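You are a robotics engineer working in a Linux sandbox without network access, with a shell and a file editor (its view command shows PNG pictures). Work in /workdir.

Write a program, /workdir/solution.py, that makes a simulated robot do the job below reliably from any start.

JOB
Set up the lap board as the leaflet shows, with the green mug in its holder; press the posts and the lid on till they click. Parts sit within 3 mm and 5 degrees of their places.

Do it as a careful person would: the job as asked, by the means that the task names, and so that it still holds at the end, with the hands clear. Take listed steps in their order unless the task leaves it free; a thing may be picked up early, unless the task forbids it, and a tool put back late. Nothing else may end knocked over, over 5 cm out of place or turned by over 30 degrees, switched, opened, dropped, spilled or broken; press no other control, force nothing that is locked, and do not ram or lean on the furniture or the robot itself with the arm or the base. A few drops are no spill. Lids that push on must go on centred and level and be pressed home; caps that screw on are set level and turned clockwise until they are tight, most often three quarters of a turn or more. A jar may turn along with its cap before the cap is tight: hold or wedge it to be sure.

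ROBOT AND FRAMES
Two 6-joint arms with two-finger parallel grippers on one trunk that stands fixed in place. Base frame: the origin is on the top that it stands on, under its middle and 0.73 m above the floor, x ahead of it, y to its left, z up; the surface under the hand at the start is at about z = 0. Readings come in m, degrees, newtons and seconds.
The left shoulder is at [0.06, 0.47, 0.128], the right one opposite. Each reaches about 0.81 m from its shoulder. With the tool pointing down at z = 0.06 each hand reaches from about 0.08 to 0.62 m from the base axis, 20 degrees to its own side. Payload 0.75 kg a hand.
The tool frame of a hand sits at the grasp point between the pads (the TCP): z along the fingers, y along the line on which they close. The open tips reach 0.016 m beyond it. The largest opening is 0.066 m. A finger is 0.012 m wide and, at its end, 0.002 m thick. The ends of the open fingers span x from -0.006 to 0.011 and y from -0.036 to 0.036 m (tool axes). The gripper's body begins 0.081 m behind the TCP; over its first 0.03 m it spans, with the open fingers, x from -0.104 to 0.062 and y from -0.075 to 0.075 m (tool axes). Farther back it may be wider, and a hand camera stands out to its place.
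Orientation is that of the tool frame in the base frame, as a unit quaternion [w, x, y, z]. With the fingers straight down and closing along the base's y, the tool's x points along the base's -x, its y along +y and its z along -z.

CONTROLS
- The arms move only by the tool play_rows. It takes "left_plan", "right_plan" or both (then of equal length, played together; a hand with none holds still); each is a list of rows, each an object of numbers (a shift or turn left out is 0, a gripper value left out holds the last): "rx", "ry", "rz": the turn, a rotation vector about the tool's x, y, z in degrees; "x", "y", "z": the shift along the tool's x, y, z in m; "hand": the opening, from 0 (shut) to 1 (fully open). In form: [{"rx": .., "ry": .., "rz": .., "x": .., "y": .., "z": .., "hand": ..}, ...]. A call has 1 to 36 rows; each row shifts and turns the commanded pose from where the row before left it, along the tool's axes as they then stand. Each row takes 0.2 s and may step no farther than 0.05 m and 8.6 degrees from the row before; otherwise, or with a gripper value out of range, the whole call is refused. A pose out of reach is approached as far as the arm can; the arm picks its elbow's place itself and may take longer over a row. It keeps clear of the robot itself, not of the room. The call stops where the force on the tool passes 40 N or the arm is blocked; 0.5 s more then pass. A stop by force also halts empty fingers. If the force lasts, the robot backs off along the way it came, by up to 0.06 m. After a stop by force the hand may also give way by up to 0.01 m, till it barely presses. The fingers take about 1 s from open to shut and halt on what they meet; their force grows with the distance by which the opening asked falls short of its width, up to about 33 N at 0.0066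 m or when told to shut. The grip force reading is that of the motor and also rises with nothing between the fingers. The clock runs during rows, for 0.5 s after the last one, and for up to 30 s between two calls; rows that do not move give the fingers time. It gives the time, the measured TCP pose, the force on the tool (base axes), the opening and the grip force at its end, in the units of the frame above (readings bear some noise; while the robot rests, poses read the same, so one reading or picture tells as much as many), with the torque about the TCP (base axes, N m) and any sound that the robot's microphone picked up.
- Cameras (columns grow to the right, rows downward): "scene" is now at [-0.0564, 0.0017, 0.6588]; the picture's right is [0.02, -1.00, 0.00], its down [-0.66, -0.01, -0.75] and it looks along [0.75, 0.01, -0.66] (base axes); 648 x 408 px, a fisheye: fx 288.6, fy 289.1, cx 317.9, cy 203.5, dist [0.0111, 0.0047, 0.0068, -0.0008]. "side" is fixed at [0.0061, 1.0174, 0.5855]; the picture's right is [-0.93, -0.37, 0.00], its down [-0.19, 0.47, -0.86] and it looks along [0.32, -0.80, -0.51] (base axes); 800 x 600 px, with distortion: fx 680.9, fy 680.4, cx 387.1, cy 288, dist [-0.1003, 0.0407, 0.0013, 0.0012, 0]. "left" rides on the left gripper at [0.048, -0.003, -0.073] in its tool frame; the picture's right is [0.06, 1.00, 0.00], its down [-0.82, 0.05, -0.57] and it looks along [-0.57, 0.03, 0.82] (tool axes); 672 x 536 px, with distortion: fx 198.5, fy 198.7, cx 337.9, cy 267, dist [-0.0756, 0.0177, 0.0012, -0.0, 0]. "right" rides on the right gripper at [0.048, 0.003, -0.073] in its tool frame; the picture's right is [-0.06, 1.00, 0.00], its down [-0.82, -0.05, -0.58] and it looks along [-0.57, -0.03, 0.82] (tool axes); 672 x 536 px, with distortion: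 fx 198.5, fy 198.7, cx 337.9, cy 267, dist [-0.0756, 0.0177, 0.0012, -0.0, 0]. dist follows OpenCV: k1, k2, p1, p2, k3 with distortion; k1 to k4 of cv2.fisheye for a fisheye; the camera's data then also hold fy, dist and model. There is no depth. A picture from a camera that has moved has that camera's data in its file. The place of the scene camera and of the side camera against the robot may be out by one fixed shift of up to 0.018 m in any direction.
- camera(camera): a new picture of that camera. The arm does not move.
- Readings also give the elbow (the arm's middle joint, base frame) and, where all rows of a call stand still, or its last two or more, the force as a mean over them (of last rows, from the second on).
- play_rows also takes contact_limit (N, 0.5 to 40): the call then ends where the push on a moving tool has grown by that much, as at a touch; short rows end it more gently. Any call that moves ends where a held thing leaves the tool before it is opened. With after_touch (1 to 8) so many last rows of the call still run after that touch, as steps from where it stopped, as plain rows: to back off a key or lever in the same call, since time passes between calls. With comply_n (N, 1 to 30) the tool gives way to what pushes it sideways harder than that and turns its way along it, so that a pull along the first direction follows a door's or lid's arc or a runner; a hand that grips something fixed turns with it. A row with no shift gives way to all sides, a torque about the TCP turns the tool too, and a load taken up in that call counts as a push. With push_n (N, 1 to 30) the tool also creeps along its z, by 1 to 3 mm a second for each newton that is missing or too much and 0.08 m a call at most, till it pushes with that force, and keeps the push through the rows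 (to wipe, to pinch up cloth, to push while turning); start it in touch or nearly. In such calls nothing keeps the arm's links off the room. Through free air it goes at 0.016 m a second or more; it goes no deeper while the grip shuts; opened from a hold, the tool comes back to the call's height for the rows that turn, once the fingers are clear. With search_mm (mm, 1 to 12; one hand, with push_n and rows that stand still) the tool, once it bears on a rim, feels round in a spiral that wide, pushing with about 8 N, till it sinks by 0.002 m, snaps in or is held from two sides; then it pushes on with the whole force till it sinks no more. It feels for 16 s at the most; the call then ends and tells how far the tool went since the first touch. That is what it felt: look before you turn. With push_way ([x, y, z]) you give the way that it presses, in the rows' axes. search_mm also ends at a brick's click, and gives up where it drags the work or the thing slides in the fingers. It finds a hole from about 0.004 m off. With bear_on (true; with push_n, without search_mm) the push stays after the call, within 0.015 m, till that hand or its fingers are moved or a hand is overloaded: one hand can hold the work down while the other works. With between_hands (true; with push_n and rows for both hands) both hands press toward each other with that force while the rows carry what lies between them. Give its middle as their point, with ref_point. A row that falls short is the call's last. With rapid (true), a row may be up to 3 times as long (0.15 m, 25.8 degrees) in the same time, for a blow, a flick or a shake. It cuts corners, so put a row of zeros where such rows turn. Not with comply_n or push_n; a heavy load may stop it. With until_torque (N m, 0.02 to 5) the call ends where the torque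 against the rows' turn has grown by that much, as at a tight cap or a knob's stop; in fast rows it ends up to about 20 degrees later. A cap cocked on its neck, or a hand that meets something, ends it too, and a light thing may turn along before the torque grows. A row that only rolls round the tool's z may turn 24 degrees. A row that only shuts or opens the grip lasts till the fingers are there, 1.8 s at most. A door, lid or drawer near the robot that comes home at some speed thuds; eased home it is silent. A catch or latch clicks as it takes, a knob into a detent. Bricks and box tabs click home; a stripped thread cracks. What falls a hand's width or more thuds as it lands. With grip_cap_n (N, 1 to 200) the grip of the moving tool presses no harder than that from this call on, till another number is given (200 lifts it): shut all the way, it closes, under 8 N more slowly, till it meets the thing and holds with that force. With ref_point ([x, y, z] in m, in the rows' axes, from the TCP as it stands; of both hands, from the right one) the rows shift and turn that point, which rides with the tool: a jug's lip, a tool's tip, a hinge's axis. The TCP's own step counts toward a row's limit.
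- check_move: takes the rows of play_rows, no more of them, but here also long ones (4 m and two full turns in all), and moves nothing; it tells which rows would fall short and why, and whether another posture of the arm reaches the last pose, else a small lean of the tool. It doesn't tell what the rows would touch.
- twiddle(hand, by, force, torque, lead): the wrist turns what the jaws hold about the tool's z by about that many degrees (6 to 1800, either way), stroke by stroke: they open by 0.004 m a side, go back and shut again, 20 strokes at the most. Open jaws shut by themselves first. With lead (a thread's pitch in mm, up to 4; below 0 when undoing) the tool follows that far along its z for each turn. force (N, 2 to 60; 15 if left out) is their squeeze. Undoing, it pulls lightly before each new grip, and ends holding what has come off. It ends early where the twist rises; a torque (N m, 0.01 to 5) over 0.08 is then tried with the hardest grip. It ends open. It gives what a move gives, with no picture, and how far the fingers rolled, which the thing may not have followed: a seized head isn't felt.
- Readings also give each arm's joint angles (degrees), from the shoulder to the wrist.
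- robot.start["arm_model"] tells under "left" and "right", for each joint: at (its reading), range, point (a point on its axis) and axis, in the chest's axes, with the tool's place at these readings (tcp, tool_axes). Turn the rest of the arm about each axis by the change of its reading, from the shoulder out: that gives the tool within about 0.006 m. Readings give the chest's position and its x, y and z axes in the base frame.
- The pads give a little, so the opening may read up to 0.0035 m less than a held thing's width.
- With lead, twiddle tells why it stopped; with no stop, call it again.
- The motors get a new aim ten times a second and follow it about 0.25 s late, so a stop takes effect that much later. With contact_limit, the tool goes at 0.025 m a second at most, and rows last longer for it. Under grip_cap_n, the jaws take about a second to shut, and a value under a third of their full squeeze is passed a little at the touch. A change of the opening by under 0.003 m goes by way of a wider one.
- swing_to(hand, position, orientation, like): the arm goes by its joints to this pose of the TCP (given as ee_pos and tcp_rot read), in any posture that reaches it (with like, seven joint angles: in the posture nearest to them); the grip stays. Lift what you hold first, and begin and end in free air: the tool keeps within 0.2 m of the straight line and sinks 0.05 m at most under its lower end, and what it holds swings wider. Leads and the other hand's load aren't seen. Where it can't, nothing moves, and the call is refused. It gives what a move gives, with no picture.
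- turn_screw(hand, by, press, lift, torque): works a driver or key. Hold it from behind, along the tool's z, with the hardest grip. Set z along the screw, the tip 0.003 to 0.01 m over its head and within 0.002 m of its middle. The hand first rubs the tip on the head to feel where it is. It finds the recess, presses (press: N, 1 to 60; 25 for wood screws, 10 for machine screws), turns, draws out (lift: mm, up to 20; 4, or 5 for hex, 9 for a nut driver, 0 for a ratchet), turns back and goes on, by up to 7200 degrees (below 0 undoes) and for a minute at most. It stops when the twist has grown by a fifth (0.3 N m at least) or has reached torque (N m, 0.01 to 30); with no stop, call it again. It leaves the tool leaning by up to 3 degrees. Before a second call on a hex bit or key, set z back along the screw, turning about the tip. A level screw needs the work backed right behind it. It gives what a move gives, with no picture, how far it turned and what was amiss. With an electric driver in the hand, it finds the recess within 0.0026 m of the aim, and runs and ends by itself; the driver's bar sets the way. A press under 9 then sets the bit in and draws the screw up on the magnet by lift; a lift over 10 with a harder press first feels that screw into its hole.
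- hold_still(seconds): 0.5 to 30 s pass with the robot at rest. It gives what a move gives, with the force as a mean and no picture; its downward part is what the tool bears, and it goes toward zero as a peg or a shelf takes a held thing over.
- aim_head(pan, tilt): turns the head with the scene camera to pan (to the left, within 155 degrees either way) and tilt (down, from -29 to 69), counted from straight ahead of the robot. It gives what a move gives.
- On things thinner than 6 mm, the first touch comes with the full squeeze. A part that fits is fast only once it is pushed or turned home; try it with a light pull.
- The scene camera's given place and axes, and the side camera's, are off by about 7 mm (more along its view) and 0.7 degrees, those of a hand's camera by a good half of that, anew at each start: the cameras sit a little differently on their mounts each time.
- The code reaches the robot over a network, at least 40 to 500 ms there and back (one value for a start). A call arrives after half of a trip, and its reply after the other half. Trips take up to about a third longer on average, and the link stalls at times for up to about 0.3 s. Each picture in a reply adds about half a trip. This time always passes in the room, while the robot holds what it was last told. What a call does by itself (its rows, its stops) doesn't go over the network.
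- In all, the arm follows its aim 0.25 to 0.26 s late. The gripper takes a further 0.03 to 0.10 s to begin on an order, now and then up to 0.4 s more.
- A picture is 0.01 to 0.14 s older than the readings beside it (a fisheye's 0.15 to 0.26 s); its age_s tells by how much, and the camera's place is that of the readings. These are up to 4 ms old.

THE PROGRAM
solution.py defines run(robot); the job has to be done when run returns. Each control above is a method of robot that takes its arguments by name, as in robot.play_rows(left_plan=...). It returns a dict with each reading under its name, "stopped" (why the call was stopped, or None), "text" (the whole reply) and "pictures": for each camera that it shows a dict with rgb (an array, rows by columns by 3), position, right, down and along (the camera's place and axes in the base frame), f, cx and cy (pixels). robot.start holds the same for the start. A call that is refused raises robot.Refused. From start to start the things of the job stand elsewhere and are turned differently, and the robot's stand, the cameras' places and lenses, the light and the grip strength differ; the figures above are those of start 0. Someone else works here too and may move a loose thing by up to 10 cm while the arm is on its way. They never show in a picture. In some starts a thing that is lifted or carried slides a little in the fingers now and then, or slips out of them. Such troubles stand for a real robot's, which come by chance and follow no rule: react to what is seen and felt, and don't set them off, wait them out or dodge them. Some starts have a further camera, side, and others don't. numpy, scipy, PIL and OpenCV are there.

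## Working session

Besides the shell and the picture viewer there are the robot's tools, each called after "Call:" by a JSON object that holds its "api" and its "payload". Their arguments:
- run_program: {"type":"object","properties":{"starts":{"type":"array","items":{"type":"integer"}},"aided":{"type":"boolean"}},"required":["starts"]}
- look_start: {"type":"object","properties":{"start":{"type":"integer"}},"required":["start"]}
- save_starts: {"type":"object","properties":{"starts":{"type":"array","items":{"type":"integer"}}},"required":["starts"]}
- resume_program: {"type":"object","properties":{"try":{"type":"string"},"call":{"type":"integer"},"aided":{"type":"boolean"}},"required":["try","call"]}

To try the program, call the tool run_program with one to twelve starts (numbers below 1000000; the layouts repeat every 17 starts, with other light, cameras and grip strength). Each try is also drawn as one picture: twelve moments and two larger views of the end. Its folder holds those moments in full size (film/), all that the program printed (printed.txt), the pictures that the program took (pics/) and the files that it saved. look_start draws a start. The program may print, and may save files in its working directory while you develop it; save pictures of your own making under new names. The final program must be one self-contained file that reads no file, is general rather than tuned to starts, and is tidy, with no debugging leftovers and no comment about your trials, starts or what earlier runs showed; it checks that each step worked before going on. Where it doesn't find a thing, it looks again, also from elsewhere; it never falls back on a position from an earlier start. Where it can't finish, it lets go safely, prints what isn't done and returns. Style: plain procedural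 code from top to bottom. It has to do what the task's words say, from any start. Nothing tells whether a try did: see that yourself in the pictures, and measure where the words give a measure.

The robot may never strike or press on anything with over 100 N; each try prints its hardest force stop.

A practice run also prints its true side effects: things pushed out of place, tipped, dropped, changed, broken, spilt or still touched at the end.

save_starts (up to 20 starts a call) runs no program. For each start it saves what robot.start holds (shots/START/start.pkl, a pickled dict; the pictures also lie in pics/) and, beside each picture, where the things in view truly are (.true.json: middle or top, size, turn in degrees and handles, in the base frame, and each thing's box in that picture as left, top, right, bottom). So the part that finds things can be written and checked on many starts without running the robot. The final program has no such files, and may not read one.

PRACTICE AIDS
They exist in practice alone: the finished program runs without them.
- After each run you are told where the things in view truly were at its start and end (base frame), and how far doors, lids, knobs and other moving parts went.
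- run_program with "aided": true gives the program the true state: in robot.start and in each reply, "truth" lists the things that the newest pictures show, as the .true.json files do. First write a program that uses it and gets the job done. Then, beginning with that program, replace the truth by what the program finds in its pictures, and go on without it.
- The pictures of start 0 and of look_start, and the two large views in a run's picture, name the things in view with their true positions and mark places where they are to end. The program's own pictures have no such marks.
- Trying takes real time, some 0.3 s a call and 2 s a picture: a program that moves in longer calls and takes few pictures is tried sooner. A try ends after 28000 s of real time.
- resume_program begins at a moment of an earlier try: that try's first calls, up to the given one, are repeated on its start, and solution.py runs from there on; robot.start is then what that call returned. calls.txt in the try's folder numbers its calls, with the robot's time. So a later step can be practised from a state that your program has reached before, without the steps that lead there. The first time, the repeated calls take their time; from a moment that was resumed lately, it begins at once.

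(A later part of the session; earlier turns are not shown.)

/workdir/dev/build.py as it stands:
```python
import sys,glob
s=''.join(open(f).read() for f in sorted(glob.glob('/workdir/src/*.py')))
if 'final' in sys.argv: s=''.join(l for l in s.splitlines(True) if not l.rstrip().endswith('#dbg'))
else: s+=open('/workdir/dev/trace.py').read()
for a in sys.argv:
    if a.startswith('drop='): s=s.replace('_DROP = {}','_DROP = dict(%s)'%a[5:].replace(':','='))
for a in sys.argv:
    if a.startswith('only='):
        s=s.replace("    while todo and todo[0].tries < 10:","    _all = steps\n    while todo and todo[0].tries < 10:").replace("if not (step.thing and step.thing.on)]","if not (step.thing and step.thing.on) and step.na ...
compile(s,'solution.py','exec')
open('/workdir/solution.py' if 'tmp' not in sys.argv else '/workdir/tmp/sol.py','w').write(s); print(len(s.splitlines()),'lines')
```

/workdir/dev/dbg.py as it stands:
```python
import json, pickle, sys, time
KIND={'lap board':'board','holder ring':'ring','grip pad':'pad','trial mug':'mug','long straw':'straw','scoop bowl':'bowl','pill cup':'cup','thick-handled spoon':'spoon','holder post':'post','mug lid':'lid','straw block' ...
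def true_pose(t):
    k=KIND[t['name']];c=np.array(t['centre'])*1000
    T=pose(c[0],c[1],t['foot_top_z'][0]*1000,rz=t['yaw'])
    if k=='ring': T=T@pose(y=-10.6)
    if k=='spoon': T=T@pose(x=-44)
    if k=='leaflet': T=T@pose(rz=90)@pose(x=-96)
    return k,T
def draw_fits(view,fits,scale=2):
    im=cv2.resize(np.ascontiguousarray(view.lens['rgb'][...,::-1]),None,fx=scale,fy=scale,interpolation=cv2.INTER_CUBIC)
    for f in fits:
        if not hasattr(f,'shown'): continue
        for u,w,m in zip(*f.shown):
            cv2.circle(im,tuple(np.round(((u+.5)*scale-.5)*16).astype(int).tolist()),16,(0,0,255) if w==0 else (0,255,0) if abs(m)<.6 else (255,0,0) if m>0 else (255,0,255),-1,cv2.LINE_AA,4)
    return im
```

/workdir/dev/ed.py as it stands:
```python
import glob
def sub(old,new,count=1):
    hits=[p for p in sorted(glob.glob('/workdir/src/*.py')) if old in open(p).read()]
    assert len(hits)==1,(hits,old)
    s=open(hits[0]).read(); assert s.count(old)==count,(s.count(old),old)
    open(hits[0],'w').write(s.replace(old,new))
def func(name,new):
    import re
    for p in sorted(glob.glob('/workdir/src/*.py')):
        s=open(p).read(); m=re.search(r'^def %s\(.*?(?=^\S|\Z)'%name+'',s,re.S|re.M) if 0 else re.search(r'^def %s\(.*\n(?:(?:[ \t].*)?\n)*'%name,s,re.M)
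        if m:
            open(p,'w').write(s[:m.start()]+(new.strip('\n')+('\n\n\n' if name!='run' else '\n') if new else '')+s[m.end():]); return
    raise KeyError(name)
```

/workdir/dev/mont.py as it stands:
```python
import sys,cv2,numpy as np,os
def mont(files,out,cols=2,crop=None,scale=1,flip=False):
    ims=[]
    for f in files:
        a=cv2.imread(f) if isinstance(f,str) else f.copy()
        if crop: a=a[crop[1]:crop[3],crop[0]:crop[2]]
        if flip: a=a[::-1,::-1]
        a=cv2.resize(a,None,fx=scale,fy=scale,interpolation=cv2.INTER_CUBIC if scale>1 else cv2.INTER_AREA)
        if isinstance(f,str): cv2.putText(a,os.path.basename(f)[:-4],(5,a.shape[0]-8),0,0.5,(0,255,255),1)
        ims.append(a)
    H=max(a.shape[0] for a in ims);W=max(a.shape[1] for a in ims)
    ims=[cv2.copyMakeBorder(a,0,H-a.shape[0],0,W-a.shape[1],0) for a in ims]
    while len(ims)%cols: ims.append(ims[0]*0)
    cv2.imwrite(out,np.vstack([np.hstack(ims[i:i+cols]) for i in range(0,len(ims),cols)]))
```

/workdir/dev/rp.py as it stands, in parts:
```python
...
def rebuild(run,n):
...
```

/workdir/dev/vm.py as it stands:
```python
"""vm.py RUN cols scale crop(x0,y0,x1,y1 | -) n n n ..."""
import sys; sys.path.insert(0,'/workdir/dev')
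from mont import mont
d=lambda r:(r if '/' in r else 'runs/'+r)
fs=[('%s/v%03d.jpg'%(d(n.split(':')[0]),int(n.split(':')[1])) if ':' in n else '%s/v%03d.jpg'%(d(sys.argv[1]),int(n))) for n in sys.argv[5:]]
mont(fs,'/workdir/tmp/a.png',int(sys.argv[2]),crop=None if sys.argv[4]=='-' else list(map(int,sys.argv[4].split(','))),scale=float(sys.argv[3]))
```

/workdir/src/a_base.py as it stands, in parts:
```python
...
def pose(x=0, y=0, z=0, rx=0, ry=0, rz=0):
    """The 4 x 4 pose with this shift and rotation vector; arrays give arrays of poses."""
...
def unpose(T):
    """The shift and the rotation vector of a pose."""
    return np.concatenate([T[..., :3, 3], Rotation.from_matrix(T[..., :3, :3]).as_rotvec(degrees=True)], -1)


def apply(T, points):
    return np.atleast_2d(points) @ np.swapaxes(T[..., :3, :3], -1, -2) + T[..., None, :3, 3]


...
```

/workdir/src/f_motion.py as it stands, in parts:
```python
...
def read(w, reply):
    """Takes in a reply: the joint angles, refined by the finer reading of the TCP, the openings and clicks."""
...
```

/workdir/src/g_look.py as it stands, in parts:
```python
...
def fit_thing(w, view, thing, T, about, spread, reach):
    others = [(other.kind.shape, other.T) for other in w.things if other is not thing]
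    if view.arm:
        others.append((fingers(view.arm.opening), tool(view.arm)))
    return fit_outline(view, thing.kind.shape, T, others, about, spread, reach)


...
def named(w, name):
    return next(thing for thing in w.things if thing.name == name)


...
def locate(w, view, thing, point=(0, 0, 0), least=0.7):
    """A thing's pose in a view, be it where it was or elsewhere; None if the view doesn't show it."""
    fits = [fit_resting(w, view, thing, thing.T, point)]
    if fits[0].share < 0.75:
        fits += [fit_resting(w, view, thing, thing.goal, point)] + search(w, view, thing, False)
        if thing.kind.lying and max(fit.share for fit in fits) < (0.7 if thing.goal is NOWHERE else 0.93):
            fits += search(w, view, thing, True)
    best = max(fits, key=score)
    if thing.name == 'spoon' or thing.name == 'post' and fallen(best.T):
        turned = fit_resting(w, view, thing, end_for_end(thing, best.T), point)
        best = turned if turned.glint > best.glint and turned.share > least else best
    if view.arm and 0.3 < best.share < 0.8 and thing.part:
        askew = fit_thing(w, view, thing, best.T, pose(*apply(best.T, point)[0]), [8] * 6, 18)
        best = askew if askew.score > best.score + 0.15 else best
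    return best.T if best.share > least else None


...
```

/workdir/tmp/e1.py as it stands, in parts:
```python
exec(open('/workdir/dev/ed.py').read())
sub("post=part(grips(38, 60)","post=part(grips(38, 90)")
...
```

```bash
cd /workdir; awk -F'[][ ]' '$2>=52' runs/025_start167/log.txt | grep -E "PICK|PLACE|SEAT|CENTRE|RELEASE|TROUBLE|misfit|INJECT|plan |RELAY|TURN|TEXT|press|fit pad" | cut -c1-165 | head -75
```

```text
[52 101]    plan right pad cost 1.9 tilt 0 [ 0.  0. 10.]
[55 105]   fit pad share 0.00 n 161 moved [0. 0. 0. 0. 0. 0.] ERR [73.6 13.5 -0.5] yaw 0.0 tilt 0.0/0 z [0.0, 0.011]
[55 105]   fit pad share 1.00 n 165 moved [-0.  -0.  -0.1  0.1 -0.   0.2] ERR [ 2.5  0.2 -0.6] yaw 0.0 tilt 0.1/0 z [0.0, 0.011]
[55 105]    plan right pad cost 4.1 tilt -15 [ 0.  0. 10.]
[58 110]   fit pad share 1.00 n 160 moved [ 0.7 -0.3 -0.1 -0.   0.  -0.9] ERR [ 3.2 -0.1 -0.6] yaw 0.0 tilt 0.0/0 z [0.0, 0.011]
[58 110]   fit pad share 1.00 n 160 moved [-0.   0.  -0.1 -0.   0.  -0.1] ERR [ 3.2 -0.1 -0.6] yaw 0.0 tilt 0.0/0 z [0.0, 0.011]
[62 114]   fit pad share 1.00 n 196 moved [ 0.  -0.1  0.2 -0.   0.  -0.2] ERR [ 3.2 -0.2 -0.3] yaw 0.0 tilt 0.0/0 z [0.0, 0.011]
[66 119]   fit pad share 0.99 n 183 moved [-0.1 -0.2 -0.1  0.1 -0.7 -0. ] ERR [ 3.1 -0.   0.1] yaw 0.0 tilt 1.3/1 z [0.05, 0.062]
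[66 119]   fit pad share 1.00 n 183 moved [-0.  -0.2 -0.3  0.1 -0.6  0. ] ERR [ 3.1 -0.   0.3] yaw 0.0 tilt 1.2/1 z [0.05, 0.062]
[66 119] PLACE right board
[69 127]   fit pad share 1.00 n 172 moved [ 0.2  0.1  0.   0.4 -0.6 -0. ] ERR [ 4.2  0.1 -0.1] yaw 0.0 tilt 1.0/1 z [0.043, 0.055]
[69 127]   fit pad share 1.00 n 172 moved [ 0.2  0.1  0.2  0.4 -0.7  0.2] ERR [ 4.2  0.1 -0.2] yaw 0.0 tilt 1.1/1 z [0.043, 0.055]
[72 129]   fit pad share 0.97 n 176 moved [ 0.  -0.   0.   0.  -0.1  0.1] ERR [ 4.5  0.2 -1.4] yaw 0.0 tilt 0.2/1 z [0.03, 0.043]
[72 129]   fit pad share 0.97 n 177 moved [ 0.  -0.   0.   0.  -0.2  0.1] ERR [ 4.5  0.2 -1.4] yaw 0.0 tilt 0.3/1 z [0.03, 0.043]
[74 132] SEAT right
[76 134]     press 3 2 miss [0.2 0.4 1.6] [ 0.  -0.1  0. ] F [-1.  -2.   4.7] open 55.9 clicked False
[77 135]     press 0 1 miss [-0.2 -0.4  0.1] [-0.1  0.1 -0. ] F [-1.2 -4.2 -0.6] open 55.9 clicked False
[77 135] CENTRE right board
[79 136]   fit pad share 0.99 n 177 moved [ 1.8 -0.1 -0.  -0.4 -2.5  0. ] ERR [ 4.9 -0.9 -1. ] yaw 0.0 tilt 2.5/1 z [0.019, 0.032]
[79 136]   fit pad share 0.99 n 177 moved [ 1.7 -0.1  0.3 -0.4 -1.6 -0.2] ERR [ 4.9 -0.9 -0.5] yaw 0.0 tilt 1.6/1 z [0.019, 0.032]
[79 136] RELEASE right
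[83 140]   fit pad share 0.98 n 173 moved [-1.4  0.6  0.9  0.2 -0.3 -0. ] ERR [ 4.6 -0.2  0.4] yaw 0.0 tilt 0.4/2 z [0.018, 0.031]
[83 140]    misfit pad [1.5 0.9 0.4]
[86 145]   fit pad share 1.00 n 14 moved [-1.1 -0.2 -0.2 -0.  -0.  -0.2] ERR [ 3.5 -0.4 -0.7] yaw 0.0 tilt 0.0/2 z [0.018, 0.031]
[86 145] PICK right mug
[87 148]    plan right mug cost 2.1 tilt 4 [ 38.  -7. 110.]
[99 162] PLACE right board
[100 165] INJECTED DROP mug [ 300. -109.  106.]
[105 169] TROUBLE place the mug is not in the fingers as it should be
[112 180]   fit pad share 0.00 n 0 moved [ 0.  0.  0.  0.  0. -0.] ERR [-2.4 -1.2 -2.5] yaw 0.0 tilt 0.0/5 z [0.017, 0.035]
[112 180] PICK right mug
[113 182]    plan right mug cost 2.1 tilt 4 [-38.   7. 110.]
[128 202] PLACE right board
[141 215] SEAT right
[145 221]     press 3 2 miss [-0.7  2.5  4. ] [ 0.4 -0.3 -0. ] F [-1.5  1.   8.5] open 2.3 clicked False
[146 221]     press 0 1 miss [-0.2 -0.1  0. ] [-0.1 -0.   0.1] F [-1.  -1.2  1.5] open 2.3 clicked False
[146 221] CENTRE right board
[159 233] RELEASE right
[163 238]    misfit mug [7.9 0.3 0.4]
[163 238] TROUBLE inspect the mug does not sit well
[169 247]   fit pad share 0.00 n 0 moved [ 0.  0.  0.  0.  0. -0.] ERR [-0.8 -2.1 -2.5] yaw 0.0 tilt 0.0/5 z [0.017, 0.034]
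[169 247] PICK right mug
[170 250]    plan right mug cost 2.2 tilt 6 [ -0. -39. 110.]
[183 268] PLACE right board
[194 278] SEAT right
[198 284]     press 3 2 miss [1.3 0.7 6.3] [ 0.4 -0.5 -0.1] F [-0.2 -1.2  9. ] open 3.0 clicked False
[199 284]     press 0 1 miss [-0.6 -1.1 -0.4] [-0.2  0.1  0. ] F [-1.3 -0.8 -0.5] open 3.0 clicked False
[199 284] CENTRE right board
[204 288] RELEASE right
[208 292]    misfit mug [5.5 0.1 0. ]
[208 292] TROUBLE inspect the mug does not sit well
[214 302]   fit pad share 0.00 n 0 moved [ 0.  0.  0.  0.  0. -0.] ERR [-1.3 -2.4 -2.5] yaw 0.0 tilt 0.0/5 z [0.017, 0.034]
[214 302] PICK right mug
[215 303]    plan right mug cost 2.3 tilt 4 [-34. -19. 110.]
[227 321] PLACE right board
[235 328] SEAT right
[239 334]     press 3 2 miss [0.3 1.  5.3] [ 0.3 -0.3 -0.2] F [-1.3 -1.7  4.1] open 2.5 clicked False
[240 335]     press 0 1 miss [-0.1 -0.  -0.1] [-0.  0.  0.] F [-0.4  1.   1.1] open 2.5 clicked False
[240 335] CENTRE right board
[249 342] RELEASE right
[253 347]    misfit mug [7.4 0.3 0.1]
[253 347] TROUBLE inspect the mug does not sit well
[259 357]   fit pad share 0.00 n 0 moved [0. 0. 0. 0. 0. 0.] ERR [-1.2 -2.  -2.5] yaw 0.0 tilt 0.0/5 z [0.017, 0.034]
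[259 357] PICK right mug
[260 360]    plan right mug cost 2.4 tilt 4 [-25. -30. 110.]
[271 374] PLACE right board
[279 382] SEAT right
[283 388]     press 3 2 miss [1.5 1.9 5.5] [ 0.5 -0.4 -0.3] F [-0.8 -0.6  9. ] open 1.9 clicked False
[284 388]     press 0 1 miss [-0.2 -0.2 -0. ] [-0.  0.  0.] F [-0.8 -1.   0.3] open 1.9 clicked False
[284 388] CENTRE right board
[304 407] RELEASE right
[308 411]    misfit mug [9.8 0.3 0.1]
[308 411] TROUBLE inspect the mug does not sit well
[314 420]   fit pad share 0.00 n 0 moved [-0.  0.  0.  0.  0. -0.] ERR [-1.4 -2.1 -2.5] yaw 0.0 tilt 0.0/5 z [0.017, 0.034]
[314 420] PICK right mug
```

```bash
cd /workdir; awk -F'[][ ]' '$2>=52' runs/025_start170/log.txt | awk '/PICK .* lid/{f=1} f' | grep -E "PICK|PLACE|SEAT|HUNT|RELEASE|TROUBLE|misfit|INJECT|RELAY|TURN|TEXT|LOOK| lid " | cut -c1-165 | head -70
```

```text
[242 425] PICK right lid
[243 428]    plan right lid cost 8.2 tilt 0 [ 0.  0. 19.]
[246 432] LOOK right v246
[246 432]   fit lid share 1.00 n 126 moved [ 0.3  3.8  1.4  0.  -0.   0.2] ERR [ 0.9 -2.1  0.9] yaw 0.0 tilt 0.0/0 z [0.0, 0.031]
[246 432]   fit lid share 1.00 n 126 moved [-0.  -0.   1.4  0.  -0.   0.2] ERR [ 0.9 -2.1  0.9] yaw 0.0 tilt 0.0/0 z [0.0, 0.031]
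[250 437] LOOK right v250
[250 437]   fit lid share 1.00 n 107 moved [ 0.1 -0.3  0.5  0.  -0.   0.1] ERR [ 0.9 -2.4 -0. ] yaw 0.0 tilt 0.0/0 z [0.0, 0.031]
[254 443] LOOK right v254
[254 443]   fit lid share 0.94 n 117 moved [-0.8  0.1 -0.1 -0.3  0.1  0.2] ERR [ 1.7 -2.4 -0. ] yaw 0.0 tilt 0.7/1 z [0.051, 0.083]
[254 443]   fit lid share 0.93 n 117 moved [-0.6  0.1 -0.5 -0.4  0.2  0. ] ERR [ 1.7 -2.4  0. ] yaw 0.0 tilt 0.7/1 z [0.051, 0.083]
[254 443] PLACE right mug
[255 446] INJECTED DROP lid [ 196. -200.  120.]
[256 447] TEXT play_rows None heard: thud
[260 454] LOOK right v260
[260 454]   fit lid share 0.03 n 76 moved [-2.4 -3.   0.   0.2 -6.  -0.1] ERR [  7.6 241.4 158.1] yaw 0.0 tilt 6.3/8 z [0.012, 0.06]
[260 454]   fit lid share 0.05 n 75 moved [-4.6 -1.7 -0.2  0.  -4.   0. ] ERR [  5.  242.4 157.1] yaw 0.0 tilt 4.2/8 z [0.012, 0.06]
[260 454]   fit lid share 0.17 n 81 moved [-2.8 -3.3 17.6 -3.  30.3  0.7] ERR [  9.4 239.6 135.5] yaw 0.0 tilt 30.2/8 z [0.012, 0.06]
[260 454]   fit lid share 0.14 n 95 moved [ 3.6 -4.4  7.6  0.6 20.4  0.2] ERR [ 13.7 236.7 145.3] yaw 0.0 tilt 8.2/8 z [0.012, 0.06]
[260 454]   fit lid share 0.11 n 70 moved [ 0.2 -4.1 13.3 -2.  22.2  0.8] ERR [ 11.8 238.1 139.6] yaw 0.0 tilt 34.0/8 z [0.012, 0.06]
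[260 454]   fit lid share 0.14 n 94 moved [ 9.  -4.3  8.5  0.6 22.7  0.1] ERR [ 16.9 232.8 144.8] yaw 0.0 tilt 5.6/8 z [0.012, 0.06]
[260 454]   fit lid share 0.14 n 73 moved [ 1.  -4.8 12.1 -2.   8.8  1.4] ERR [ 12.3 238.6 140.5] yaw 0.0 tilt 36.6/8 z [0.012, 0.06]
[260 454]   fit lid share 0.19 n 98 moved [-0.4 -0.5 13.8 -0.4  5.4 -0. ] ERR [  7.8 237.4 130.9] yaw 0.0 tilt 5.2/8 z [0.012, 0.06]
[260 454]   fit lid share 0.21 n 96 moved [-3.7  1.6 12.5 -0.2  5.3 -0.2] ERR [  4.5 238.  124.3] yaw 0.0 tilt 5.1/8 z [0.012, 0.06]
[260 454]   fit lid share 0.07 n 73 moved [-7.5 -5.6  1.  -0.2  4.9 -0.1] ERR [  5.2 248.2 175.8] yaw 0.0 tilt 4.6/8 z [0.012, 0.06]
[260 454] TROUBLE place the lid is not in the fingers as it should be
[267 468] LOOK scene v267
[267 468]   fit lid share 0.22 n 79 moved [-0.9 -2.1 -0.  -0.   0.  -0.3] ERR [  3.8 234.3 126.5] yaw 0.0 tilt 0.0/8 z [0.012, 0.06]
[267 468]   search lid (False,) share 0.91 [ 205. -207.    0.    0.    0.    0.] n 56 ERR [ 10.   -9.6 -20.5] yaw 0.0 tilt 0.0/8 z [0.012, 0.06] 0.2s
[267 468]   fit lid share 0.87 n 54 moved [-1.1  0.2  4.  -0.1 -0.1 -1.1] ERR [  8.9  -9.4 -16.5] yaw 0.0 tilt 0.1/8 z [0.012, 0.06]
[267 468] PICK right lid
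[268 471]    plan right lid cost 34.6 tilt 5 [ 0. -0. 19.]
[271 476] LOOK right v271
[271 476]   fit lid share 0.25 n 102 moved [-0.3 -0.9  0.2 -0.  -0.   2.3] ERR [  9.7 -10.4 -20.3] yaw 0.0 tilt 0.0/8 z [0.012, 0.06]
[271 476]   fit lid share 0.00 n 0 moved [-0.  0.  0.  0.  0.  0.] ERR [  4.7 236.3 126.5] yaw 0.0 tilt 0.0/8 z [0.012, 0.06]
[271 476]   search lid (False,) share 0.38 [ 695. -557.    0.    0.    0.    0.] n 32 ERR [ 500.1 -359.8  -20.5] yaw 0.0 tilt 0.0/8 z [0.012, 0.06] 0.3s
[271 476]   fit lid share 0.78 n 23 moved [-5.  -6.1 -5.2  2.6  5.3  0.3] ERR [ 494.7 -365.8  -25.7] yaw 0.0 tilt 5.9/8 z [0.012, 0.06]
[271 476]   fit lid share 0.72 n 25 moved [-0.4 -0.6 -0.1  0.  -0.  -0.2] ERR [ 494.3 -366.3  -25.8] yaw 0.0 tilt 5.9/8 z [0.012, 0.06]
[271 476]    plan right lid cost 16.1 tilt -30 [ 0.  0. 19.]
[274 484] LOOK right v274
[274 484]   fit lid share 0.20 n 115 moved [ 4.  -9.8 -0.1 -0.  -0.  -0.5] ERR [ 498.3 -376.1  -25.7] yaw 0.0 tilt 5.9/8 z [0.012, 0.06]
[274 484]   fit lid share 0.00 n 0 moved [-0.  0.  0.  0.  0.  0.] ERR [  4.7 236.3 126.5] yaw 0.0 tilt 0.0/8 z [0.012, 0.06]
[274 484]   search lid (False,) share 0.06 [ 419. -573.    0.    0.    0.    0.] n 117 ERR [ 223.7 -375.8  -20.5] yaw 0.0 tilt 0.0/8 z [0.012, 0.06] 0.2s
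[274 484] TROUBLE approach the lid is not where it was
[274 484] TROUBLE pick the lid is not where it was
[280 497] LOOK scene v280
[280 497]   fit lid share 0.18 n 82 moved [-1.  -1.3  0.4 -0.  -0.  -0.7] ERR [  3.6 235.  126.9] yaw 0.0 tilt 0.0/8 z [0.012, 0.06]
[280 497]   search lid (False,) share 0.91 [ 205. -207.    0.    0.    0.    0.] n 56 ERR [  9.9  -9.5 -20.5] yaw 0.0 tilt 0.0/8 z [0.012, 0.06] 0.2s
[280 497]   fit lid share 0.87 n 53 moved [-0.9  0.1  4.  -0.1 -0.1 -1. ] ERR [  8.9  -9.4 -16.5] yaw 0.0 tilt 0.1/8 z [0.012, 0.06]
[280 497] PICK right lid
[281 500]    plan right lid cost 34.4 tilt 5 [ 0. -0. 19.]
[284 505] LOOK right v284
[284 505]   fit lid share 0.23 n 105 moved [-1.9 -1.2  0.3 -0.  -0.  -2.5] ERR [  8.  -10.7 -20.2] yaw 0.0 tilt 0.0/8 z [0.012, 0.06]
[284 505]   fit lid share 0.00 n 0 moved [-0.  0.  0.  0.  0.  0.] ERR [  4.7 236.3 126.5] yaw 0.0 tilt 0.0/8 z [0.012, 0.06]
[284 505]   search lid (False,) share 0.50 [ 688. -556.    0.    0.    0.    0.] n 28 ERR [ 492.9 -359.3  -20.5] yaw 0.0 tilt 0.0/8 z [0.012, 0.06] 0.3s
[284 505]   fit lid share 0.58 n 24 moved [-2.5 -3.1 -2.8  1.9  7.4  0.4] ERR [ 489.9 -362.3  -23.3] yaw 0.0 tilt 7.7/8 z [0.012, 0.06]
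[284 505] TROUBLE approach the lid is not where it was
[284 505] TROUBLE pick the lid is not where it was
[290 515] LOOK scene v290
[290 515]   fit lid share 0.23 n 82 moved [-1.3 -2.3 -0.4 -0.   0.   0.1] ERR [  3.4 234.  126.1] yaw 0.0 tilt 0.0/8 z [0.012, 0.06]
[290 515]   search lid (False,) share 0.91 [ 205. -207.    0.    0.    0.    0.] n 56 ERR [  9.9  -9.6 -20.5] yaw 0.0 tilt 0.0/8 z [0.012, 0.06] 0.2s
[290 515]   fit lid share 0.23 n 82 moved [-1.3 -2.3 -0.4 -0.   0.   0.1] ERR [  3.4 234.  126.1] yaw 0.0 tilt 0.0/8 z [0.012, 0.06]
[290 515]   search lid (False,) share 0.91 [ 205. -207.    0.    0.    0.    0.] n 56 ERR [  9.9  -9.6 -20.5] yaw 0.0 tilt 0.0/8 z [0.012, 0.06] 0.2s
[290 515] HUNT lid
[293 521] LOOK left v293
[293 521]   fit lid share 0.00 n 0 moved [-0.  0.  0.  0.  0.  0.] ERR [  4.7 236.3 126.5] yaw 0.0 tilt 0.0/8 z [0.012, 0.06]
[293 521]   search lid (False,) share 0.00  0.0s
[296 525] LOOK left v296
[296 525]   fit lid share 0.00 n 0 moved [-0.  0.  0.  0.  0.  0.] ERR [  4.7 236.3 126.5] yaw 0.0 tilt 0.0/8 z [0.012, 0.06]
[296 525]   search lid (False,) share 0.48 [ 690. -542.    0.    0.    0.    0.] n 29 ERR [ 495.1 -345.2  -20.5] yaw 0.0 tilt 0.0/8 z [0.012, 0.06] 0.3s
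[296 525]   fit lid share 0.48 n 29 moved [-0.1 -3.3  9.5 -5.8 -2.3 -0.3] ERR [ 494.5 -346.9  -11.1] yaw 0.0 tilt 6.2/8 z [0.012, 0.06]
```

```bash
cd /workdir; python dev/vm.py 025_start170 2 0.6 - 267 271 274 284; ls tmp/a.png
```

```text
tmp/a.png
```

View /workdir/tmp/a.png

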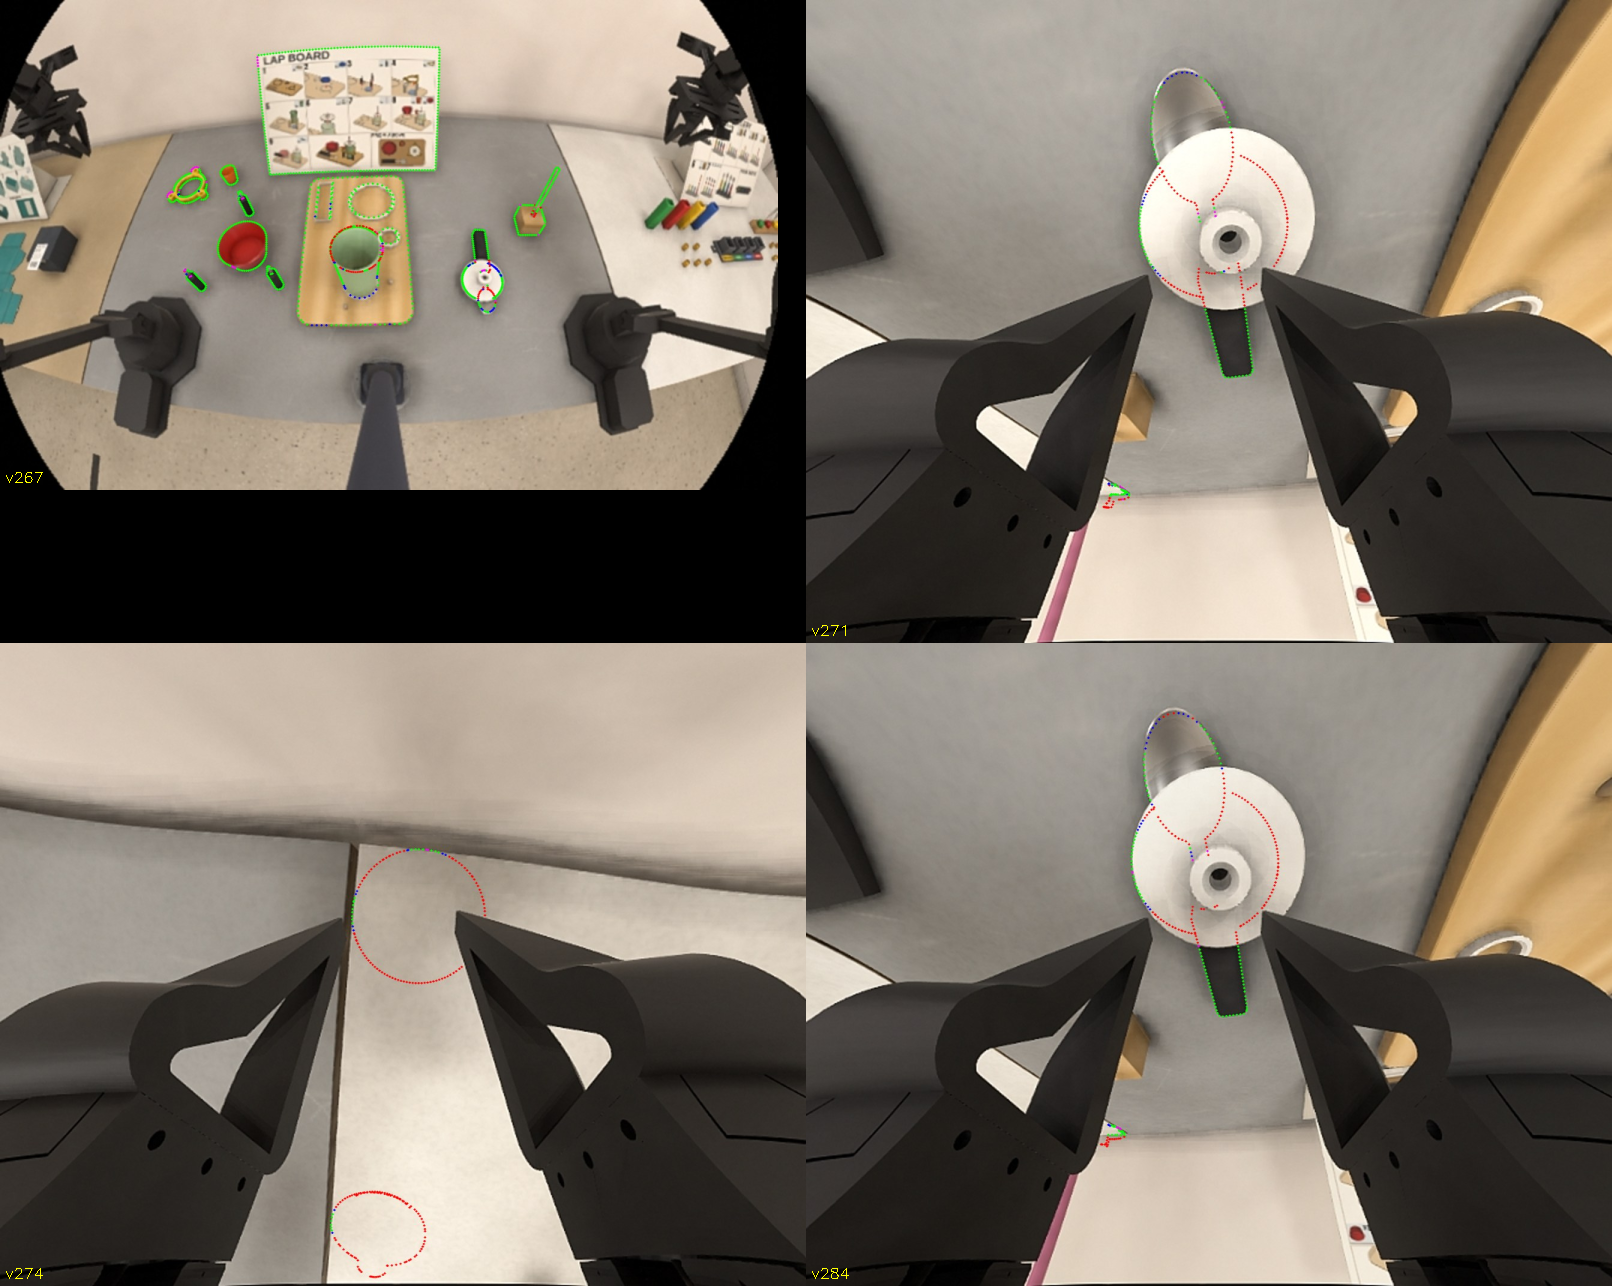

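```bash
cd /workdir; export OMP_NUM_THREADS=1 OPENBLAS_NUM_THREADS=1; cat dev/rp.py; cat > tmp/k1.py <<'E'
exec(open('dev/rp.py').read())
for n in (271,284):
    w,arm,view,v=rebuild('025_start170',n)
    lid=named(w,'lid')
    for dz in (0,12,20,28):
        T=pose(z=dz)@lid.T
        f=fit_thing(w,view,lid,T,pose(*apply(T,[0,0,19])[0]),[8]*6,18)
        print(n,dz,'%.2f %d %.2f'%(f.share,f.count,f.score),unpose(f.T).round(1))
    print([ (t['centre'],t['tilt']) for t in v['truth'] if 'lid' in t['name']])
E
python tmp/k1.py
```

```text
"""Helpers to rebuild the views of a run: exec this file."""
import sys,pickle,glob; sys.path.insert(0,'/workdir/dev')
for f in sorted(glob.glob('/workdir/src/*.py')): exec(compile(open(f).read(),f,'exec'))
exec(open('/workdir/dev/dbg.py').read())
np.set_printoptions(suppress=True, linewidth=220, precision=2)
_R={}
def load(run):
    if run not in _R: _R.clear(); _R[run]=pickle.load(open(f'/workdir/runs/{run}/calls.pkl','rb'))+pickle.load(open(f'/workdir/runs/{run}/data.pkl','rb'))
    return _R[run]
def rebuild(run,n):
    start,calls,moves,views=load(run); v=next(v for v in views if v['n']==n)
    w=Record(things=[Record(name=k,kind=KINDS[k],part=PARTS.get(k),T=T,on=None,goal=NOWHERE,missed=NOWHERE) for k,T in v['things']],arms=[Record(**{'stand':pose(),'failures':[],**a}) for a in v['arms']])
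    arm=next((a for a in w.arms if a.name==v['arm']),None)
    for a in w.arms:
        if a.held: a.held=min([t for t in w.things if t.name==a.held],key=lambda t:norm(t.T[:3,3]-tool(a)[:3,3]))
    p=dict(calls[n-1][2]['pictures'][v['arm'] or 'scene']); p['rgb']=cv2.imdecode(p['rgb'],1)
    balls=[np.concatenate(e) for e in zip(*[arm_balls(o,joints(o),o.opening) for o in w.arms if o is not arm])]
    view=make_view(p,start['pictures'][v['arm'] or 'scene'],v['T'],balls,arm)
    return w,arm,view,v
271 0 1.00 125 0.94 [ 198.3 -199.2   20.7   -2.1   -7.7    0.3]
271 12 1.00 125 0.94 [ 198.3 -199.2   20.7   -2.1   -7.7    0.2]
271 20 1.00 125 0.94 [ 198.3 -199.3   20.8   -2.    -7.7    0.1]
271 28 1.00 125 0.94 [ 198.3 -199.2   20.8   -2.1   -7.7    0.1]
[([0.195, -0.197, 0.036], 8)]
284 0 1.00 129 0.94 [ 198.1 -199.1   21.    -2.2   -7.4    0.2]
284 12 1.00 128 0.94 [ 198.1 -199.1   21.    -2.1   -7.3    0.5]
284 20 1.00 128 0.94 [ 198.1 -199.1   21.1   -2.1   -7.3    0.5]
284 28 1.00 129 0.94 [ 198.1 -199.1   21.    -2.2   -7.3    0.1]
[([0.195, -0.197, 0.036], 8)]
```

```bash
cd /workdir; export OMP_NUM_THREADS=1 OPENBLAS_NUM_THREADS=1; cat > tmp/k2.py <<'E'
exec(open('dev/ed.py').read())
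sub('''    if view.arm and 0.3 < best.share < 0.8 and thing.part:
        askew = fit_thing(w, view, thing, best.T, pose(*apply(best.T, point)[0]), [8] * 6, 18)
        best = askew if askew.score > best.score + 0.15 else best
''','''    if view.arm and best.share < 0.8 and thing.part:
        for T in (thing.T, best.T):
            askew = fit_thing(w, view, thing, T, pose(*apply(T, point)[0]), [8] * 6, 18)
            best = askew if askew.score > best.score + 0.15 and askew.count > 35 else best
''')
E
python tmp/k2.py; cat > tmp/k1.py <<'E'
exec(open('dev/rp.py').read())
for n in (271,284):
    w,arm,view,v=rebuild('025_start170',n)
    lid=named(w,'lid')
    T=locate(w,view,lid,(0,0,19),0.6); print(n, None if T is None else unpose(T).round(1))
E
python tmp/k1.py
awk -F'[][ ]' '$2>=52' runs/025_start169/log.txt | awk '/PICK .* lid/{f=1} f' | grep -E "PICK|PLACE|SEAT|HUNT|RELEASE|TROUBLE|misfit|INJECT|RELAY|TURN|TEXT|LOOK|search lid" | cut -c1-165 | head -24
```

```text
271 [ 198.3 -199.2   20.7   -2.1   -7.7    0.3]
284 [ 198.1 -199.1   21.    -2.2   -7.4    0.2]
[238 442] PICK right lid
[242 449] LOOK right v242
[246 454] LOOK right v246
[250 459] LOOK right v250
[250 459] PLACE right mug
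[251 462] INJECTED DROP lid [ 206. -289.  182.]
[252 463] TEXT play_rows None heard: thud
[256 470] LOOK right v256
[256 470] TROUBLE place the lid is not in the fingers as it should be
[263 482] LOOK scene v263
[263 482]   search lid (False,) share 0.45 [ 156. -262.    0.    0.    0.    0.] n 66 ERR [ 18.9 -12.5  -4.5] yaw 0.0 tilt 0.0/146 z [-0.023, 0.062] 0.1s
[263 482]   search lid (False,) share 0.45 [ 156. -262.    0.    0.    0.    0.] n 66 ERR [ 18.9 -12.5  -4.5] yaw 0.0 tilt 0.0/146 z [-0.023, 0.062] 0.1s
[263 482] HUNT lid
[266 487] LOOK left v266
[266 487]   search lid (False,) share 0.00  0.0s
[269 491] LOOK left v269
[269 491]   search lid (False,) share 0.13 [381. 537.   0.   0.   0.   0.] n 52 ERR [244.5 786.7  -4.5] yaw 0.0 tilt 0.0/146 z [-0.023, 0.062] 0.2s
[272 495] LOOK left v272
[272 495]   search lid (False,) share 0.55 [ 671. -640.    0.    0.    0.    0.] n 38 ERR [ 534.3 -390.5   -4.5] yaw 0.0 tilt 0.0/146 z [-0.023, 0.062] 0.2s
[275 500] LOOK left v275
[275 500]   search lid (False,) share 0.56 [ 459. -648.    0.    0.    0.    0.] n 32 ERR [ 322.  -397.5   -4.5] yaw 0.0 tilt 0.0/146 z [-0.023, 0.062] 0.2s
[279 508] LOOK right v279
[279 508]   search lid (False,) share 0.20 [ 680. -647.    0.    0.    0.    0.] n 61 ERR [ 543.2 -397.2   -4.5] yaw 0.0 tilt 0.0/146 z [-0.023, 0.062] 0.1s
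[282 512] LOOK right v282
```

```bash
cd /workdir; export OMP_NUM_THREADS=1 OPENBLAS_NUM_THREADS=1; python dev/build.py final; awk 'length>120' solution.py | wc -l; grep -nE "dbg|_say|truth|open\(" solution.py; python -m pyflakes solution.py 2>&1 | head; cp solution.py tmp/final_026.py; rm -rf tmp/src_026; cp -r src tmp/src_026
```

```text
1505 lines
0
python3.13: No module named pyflakes
```

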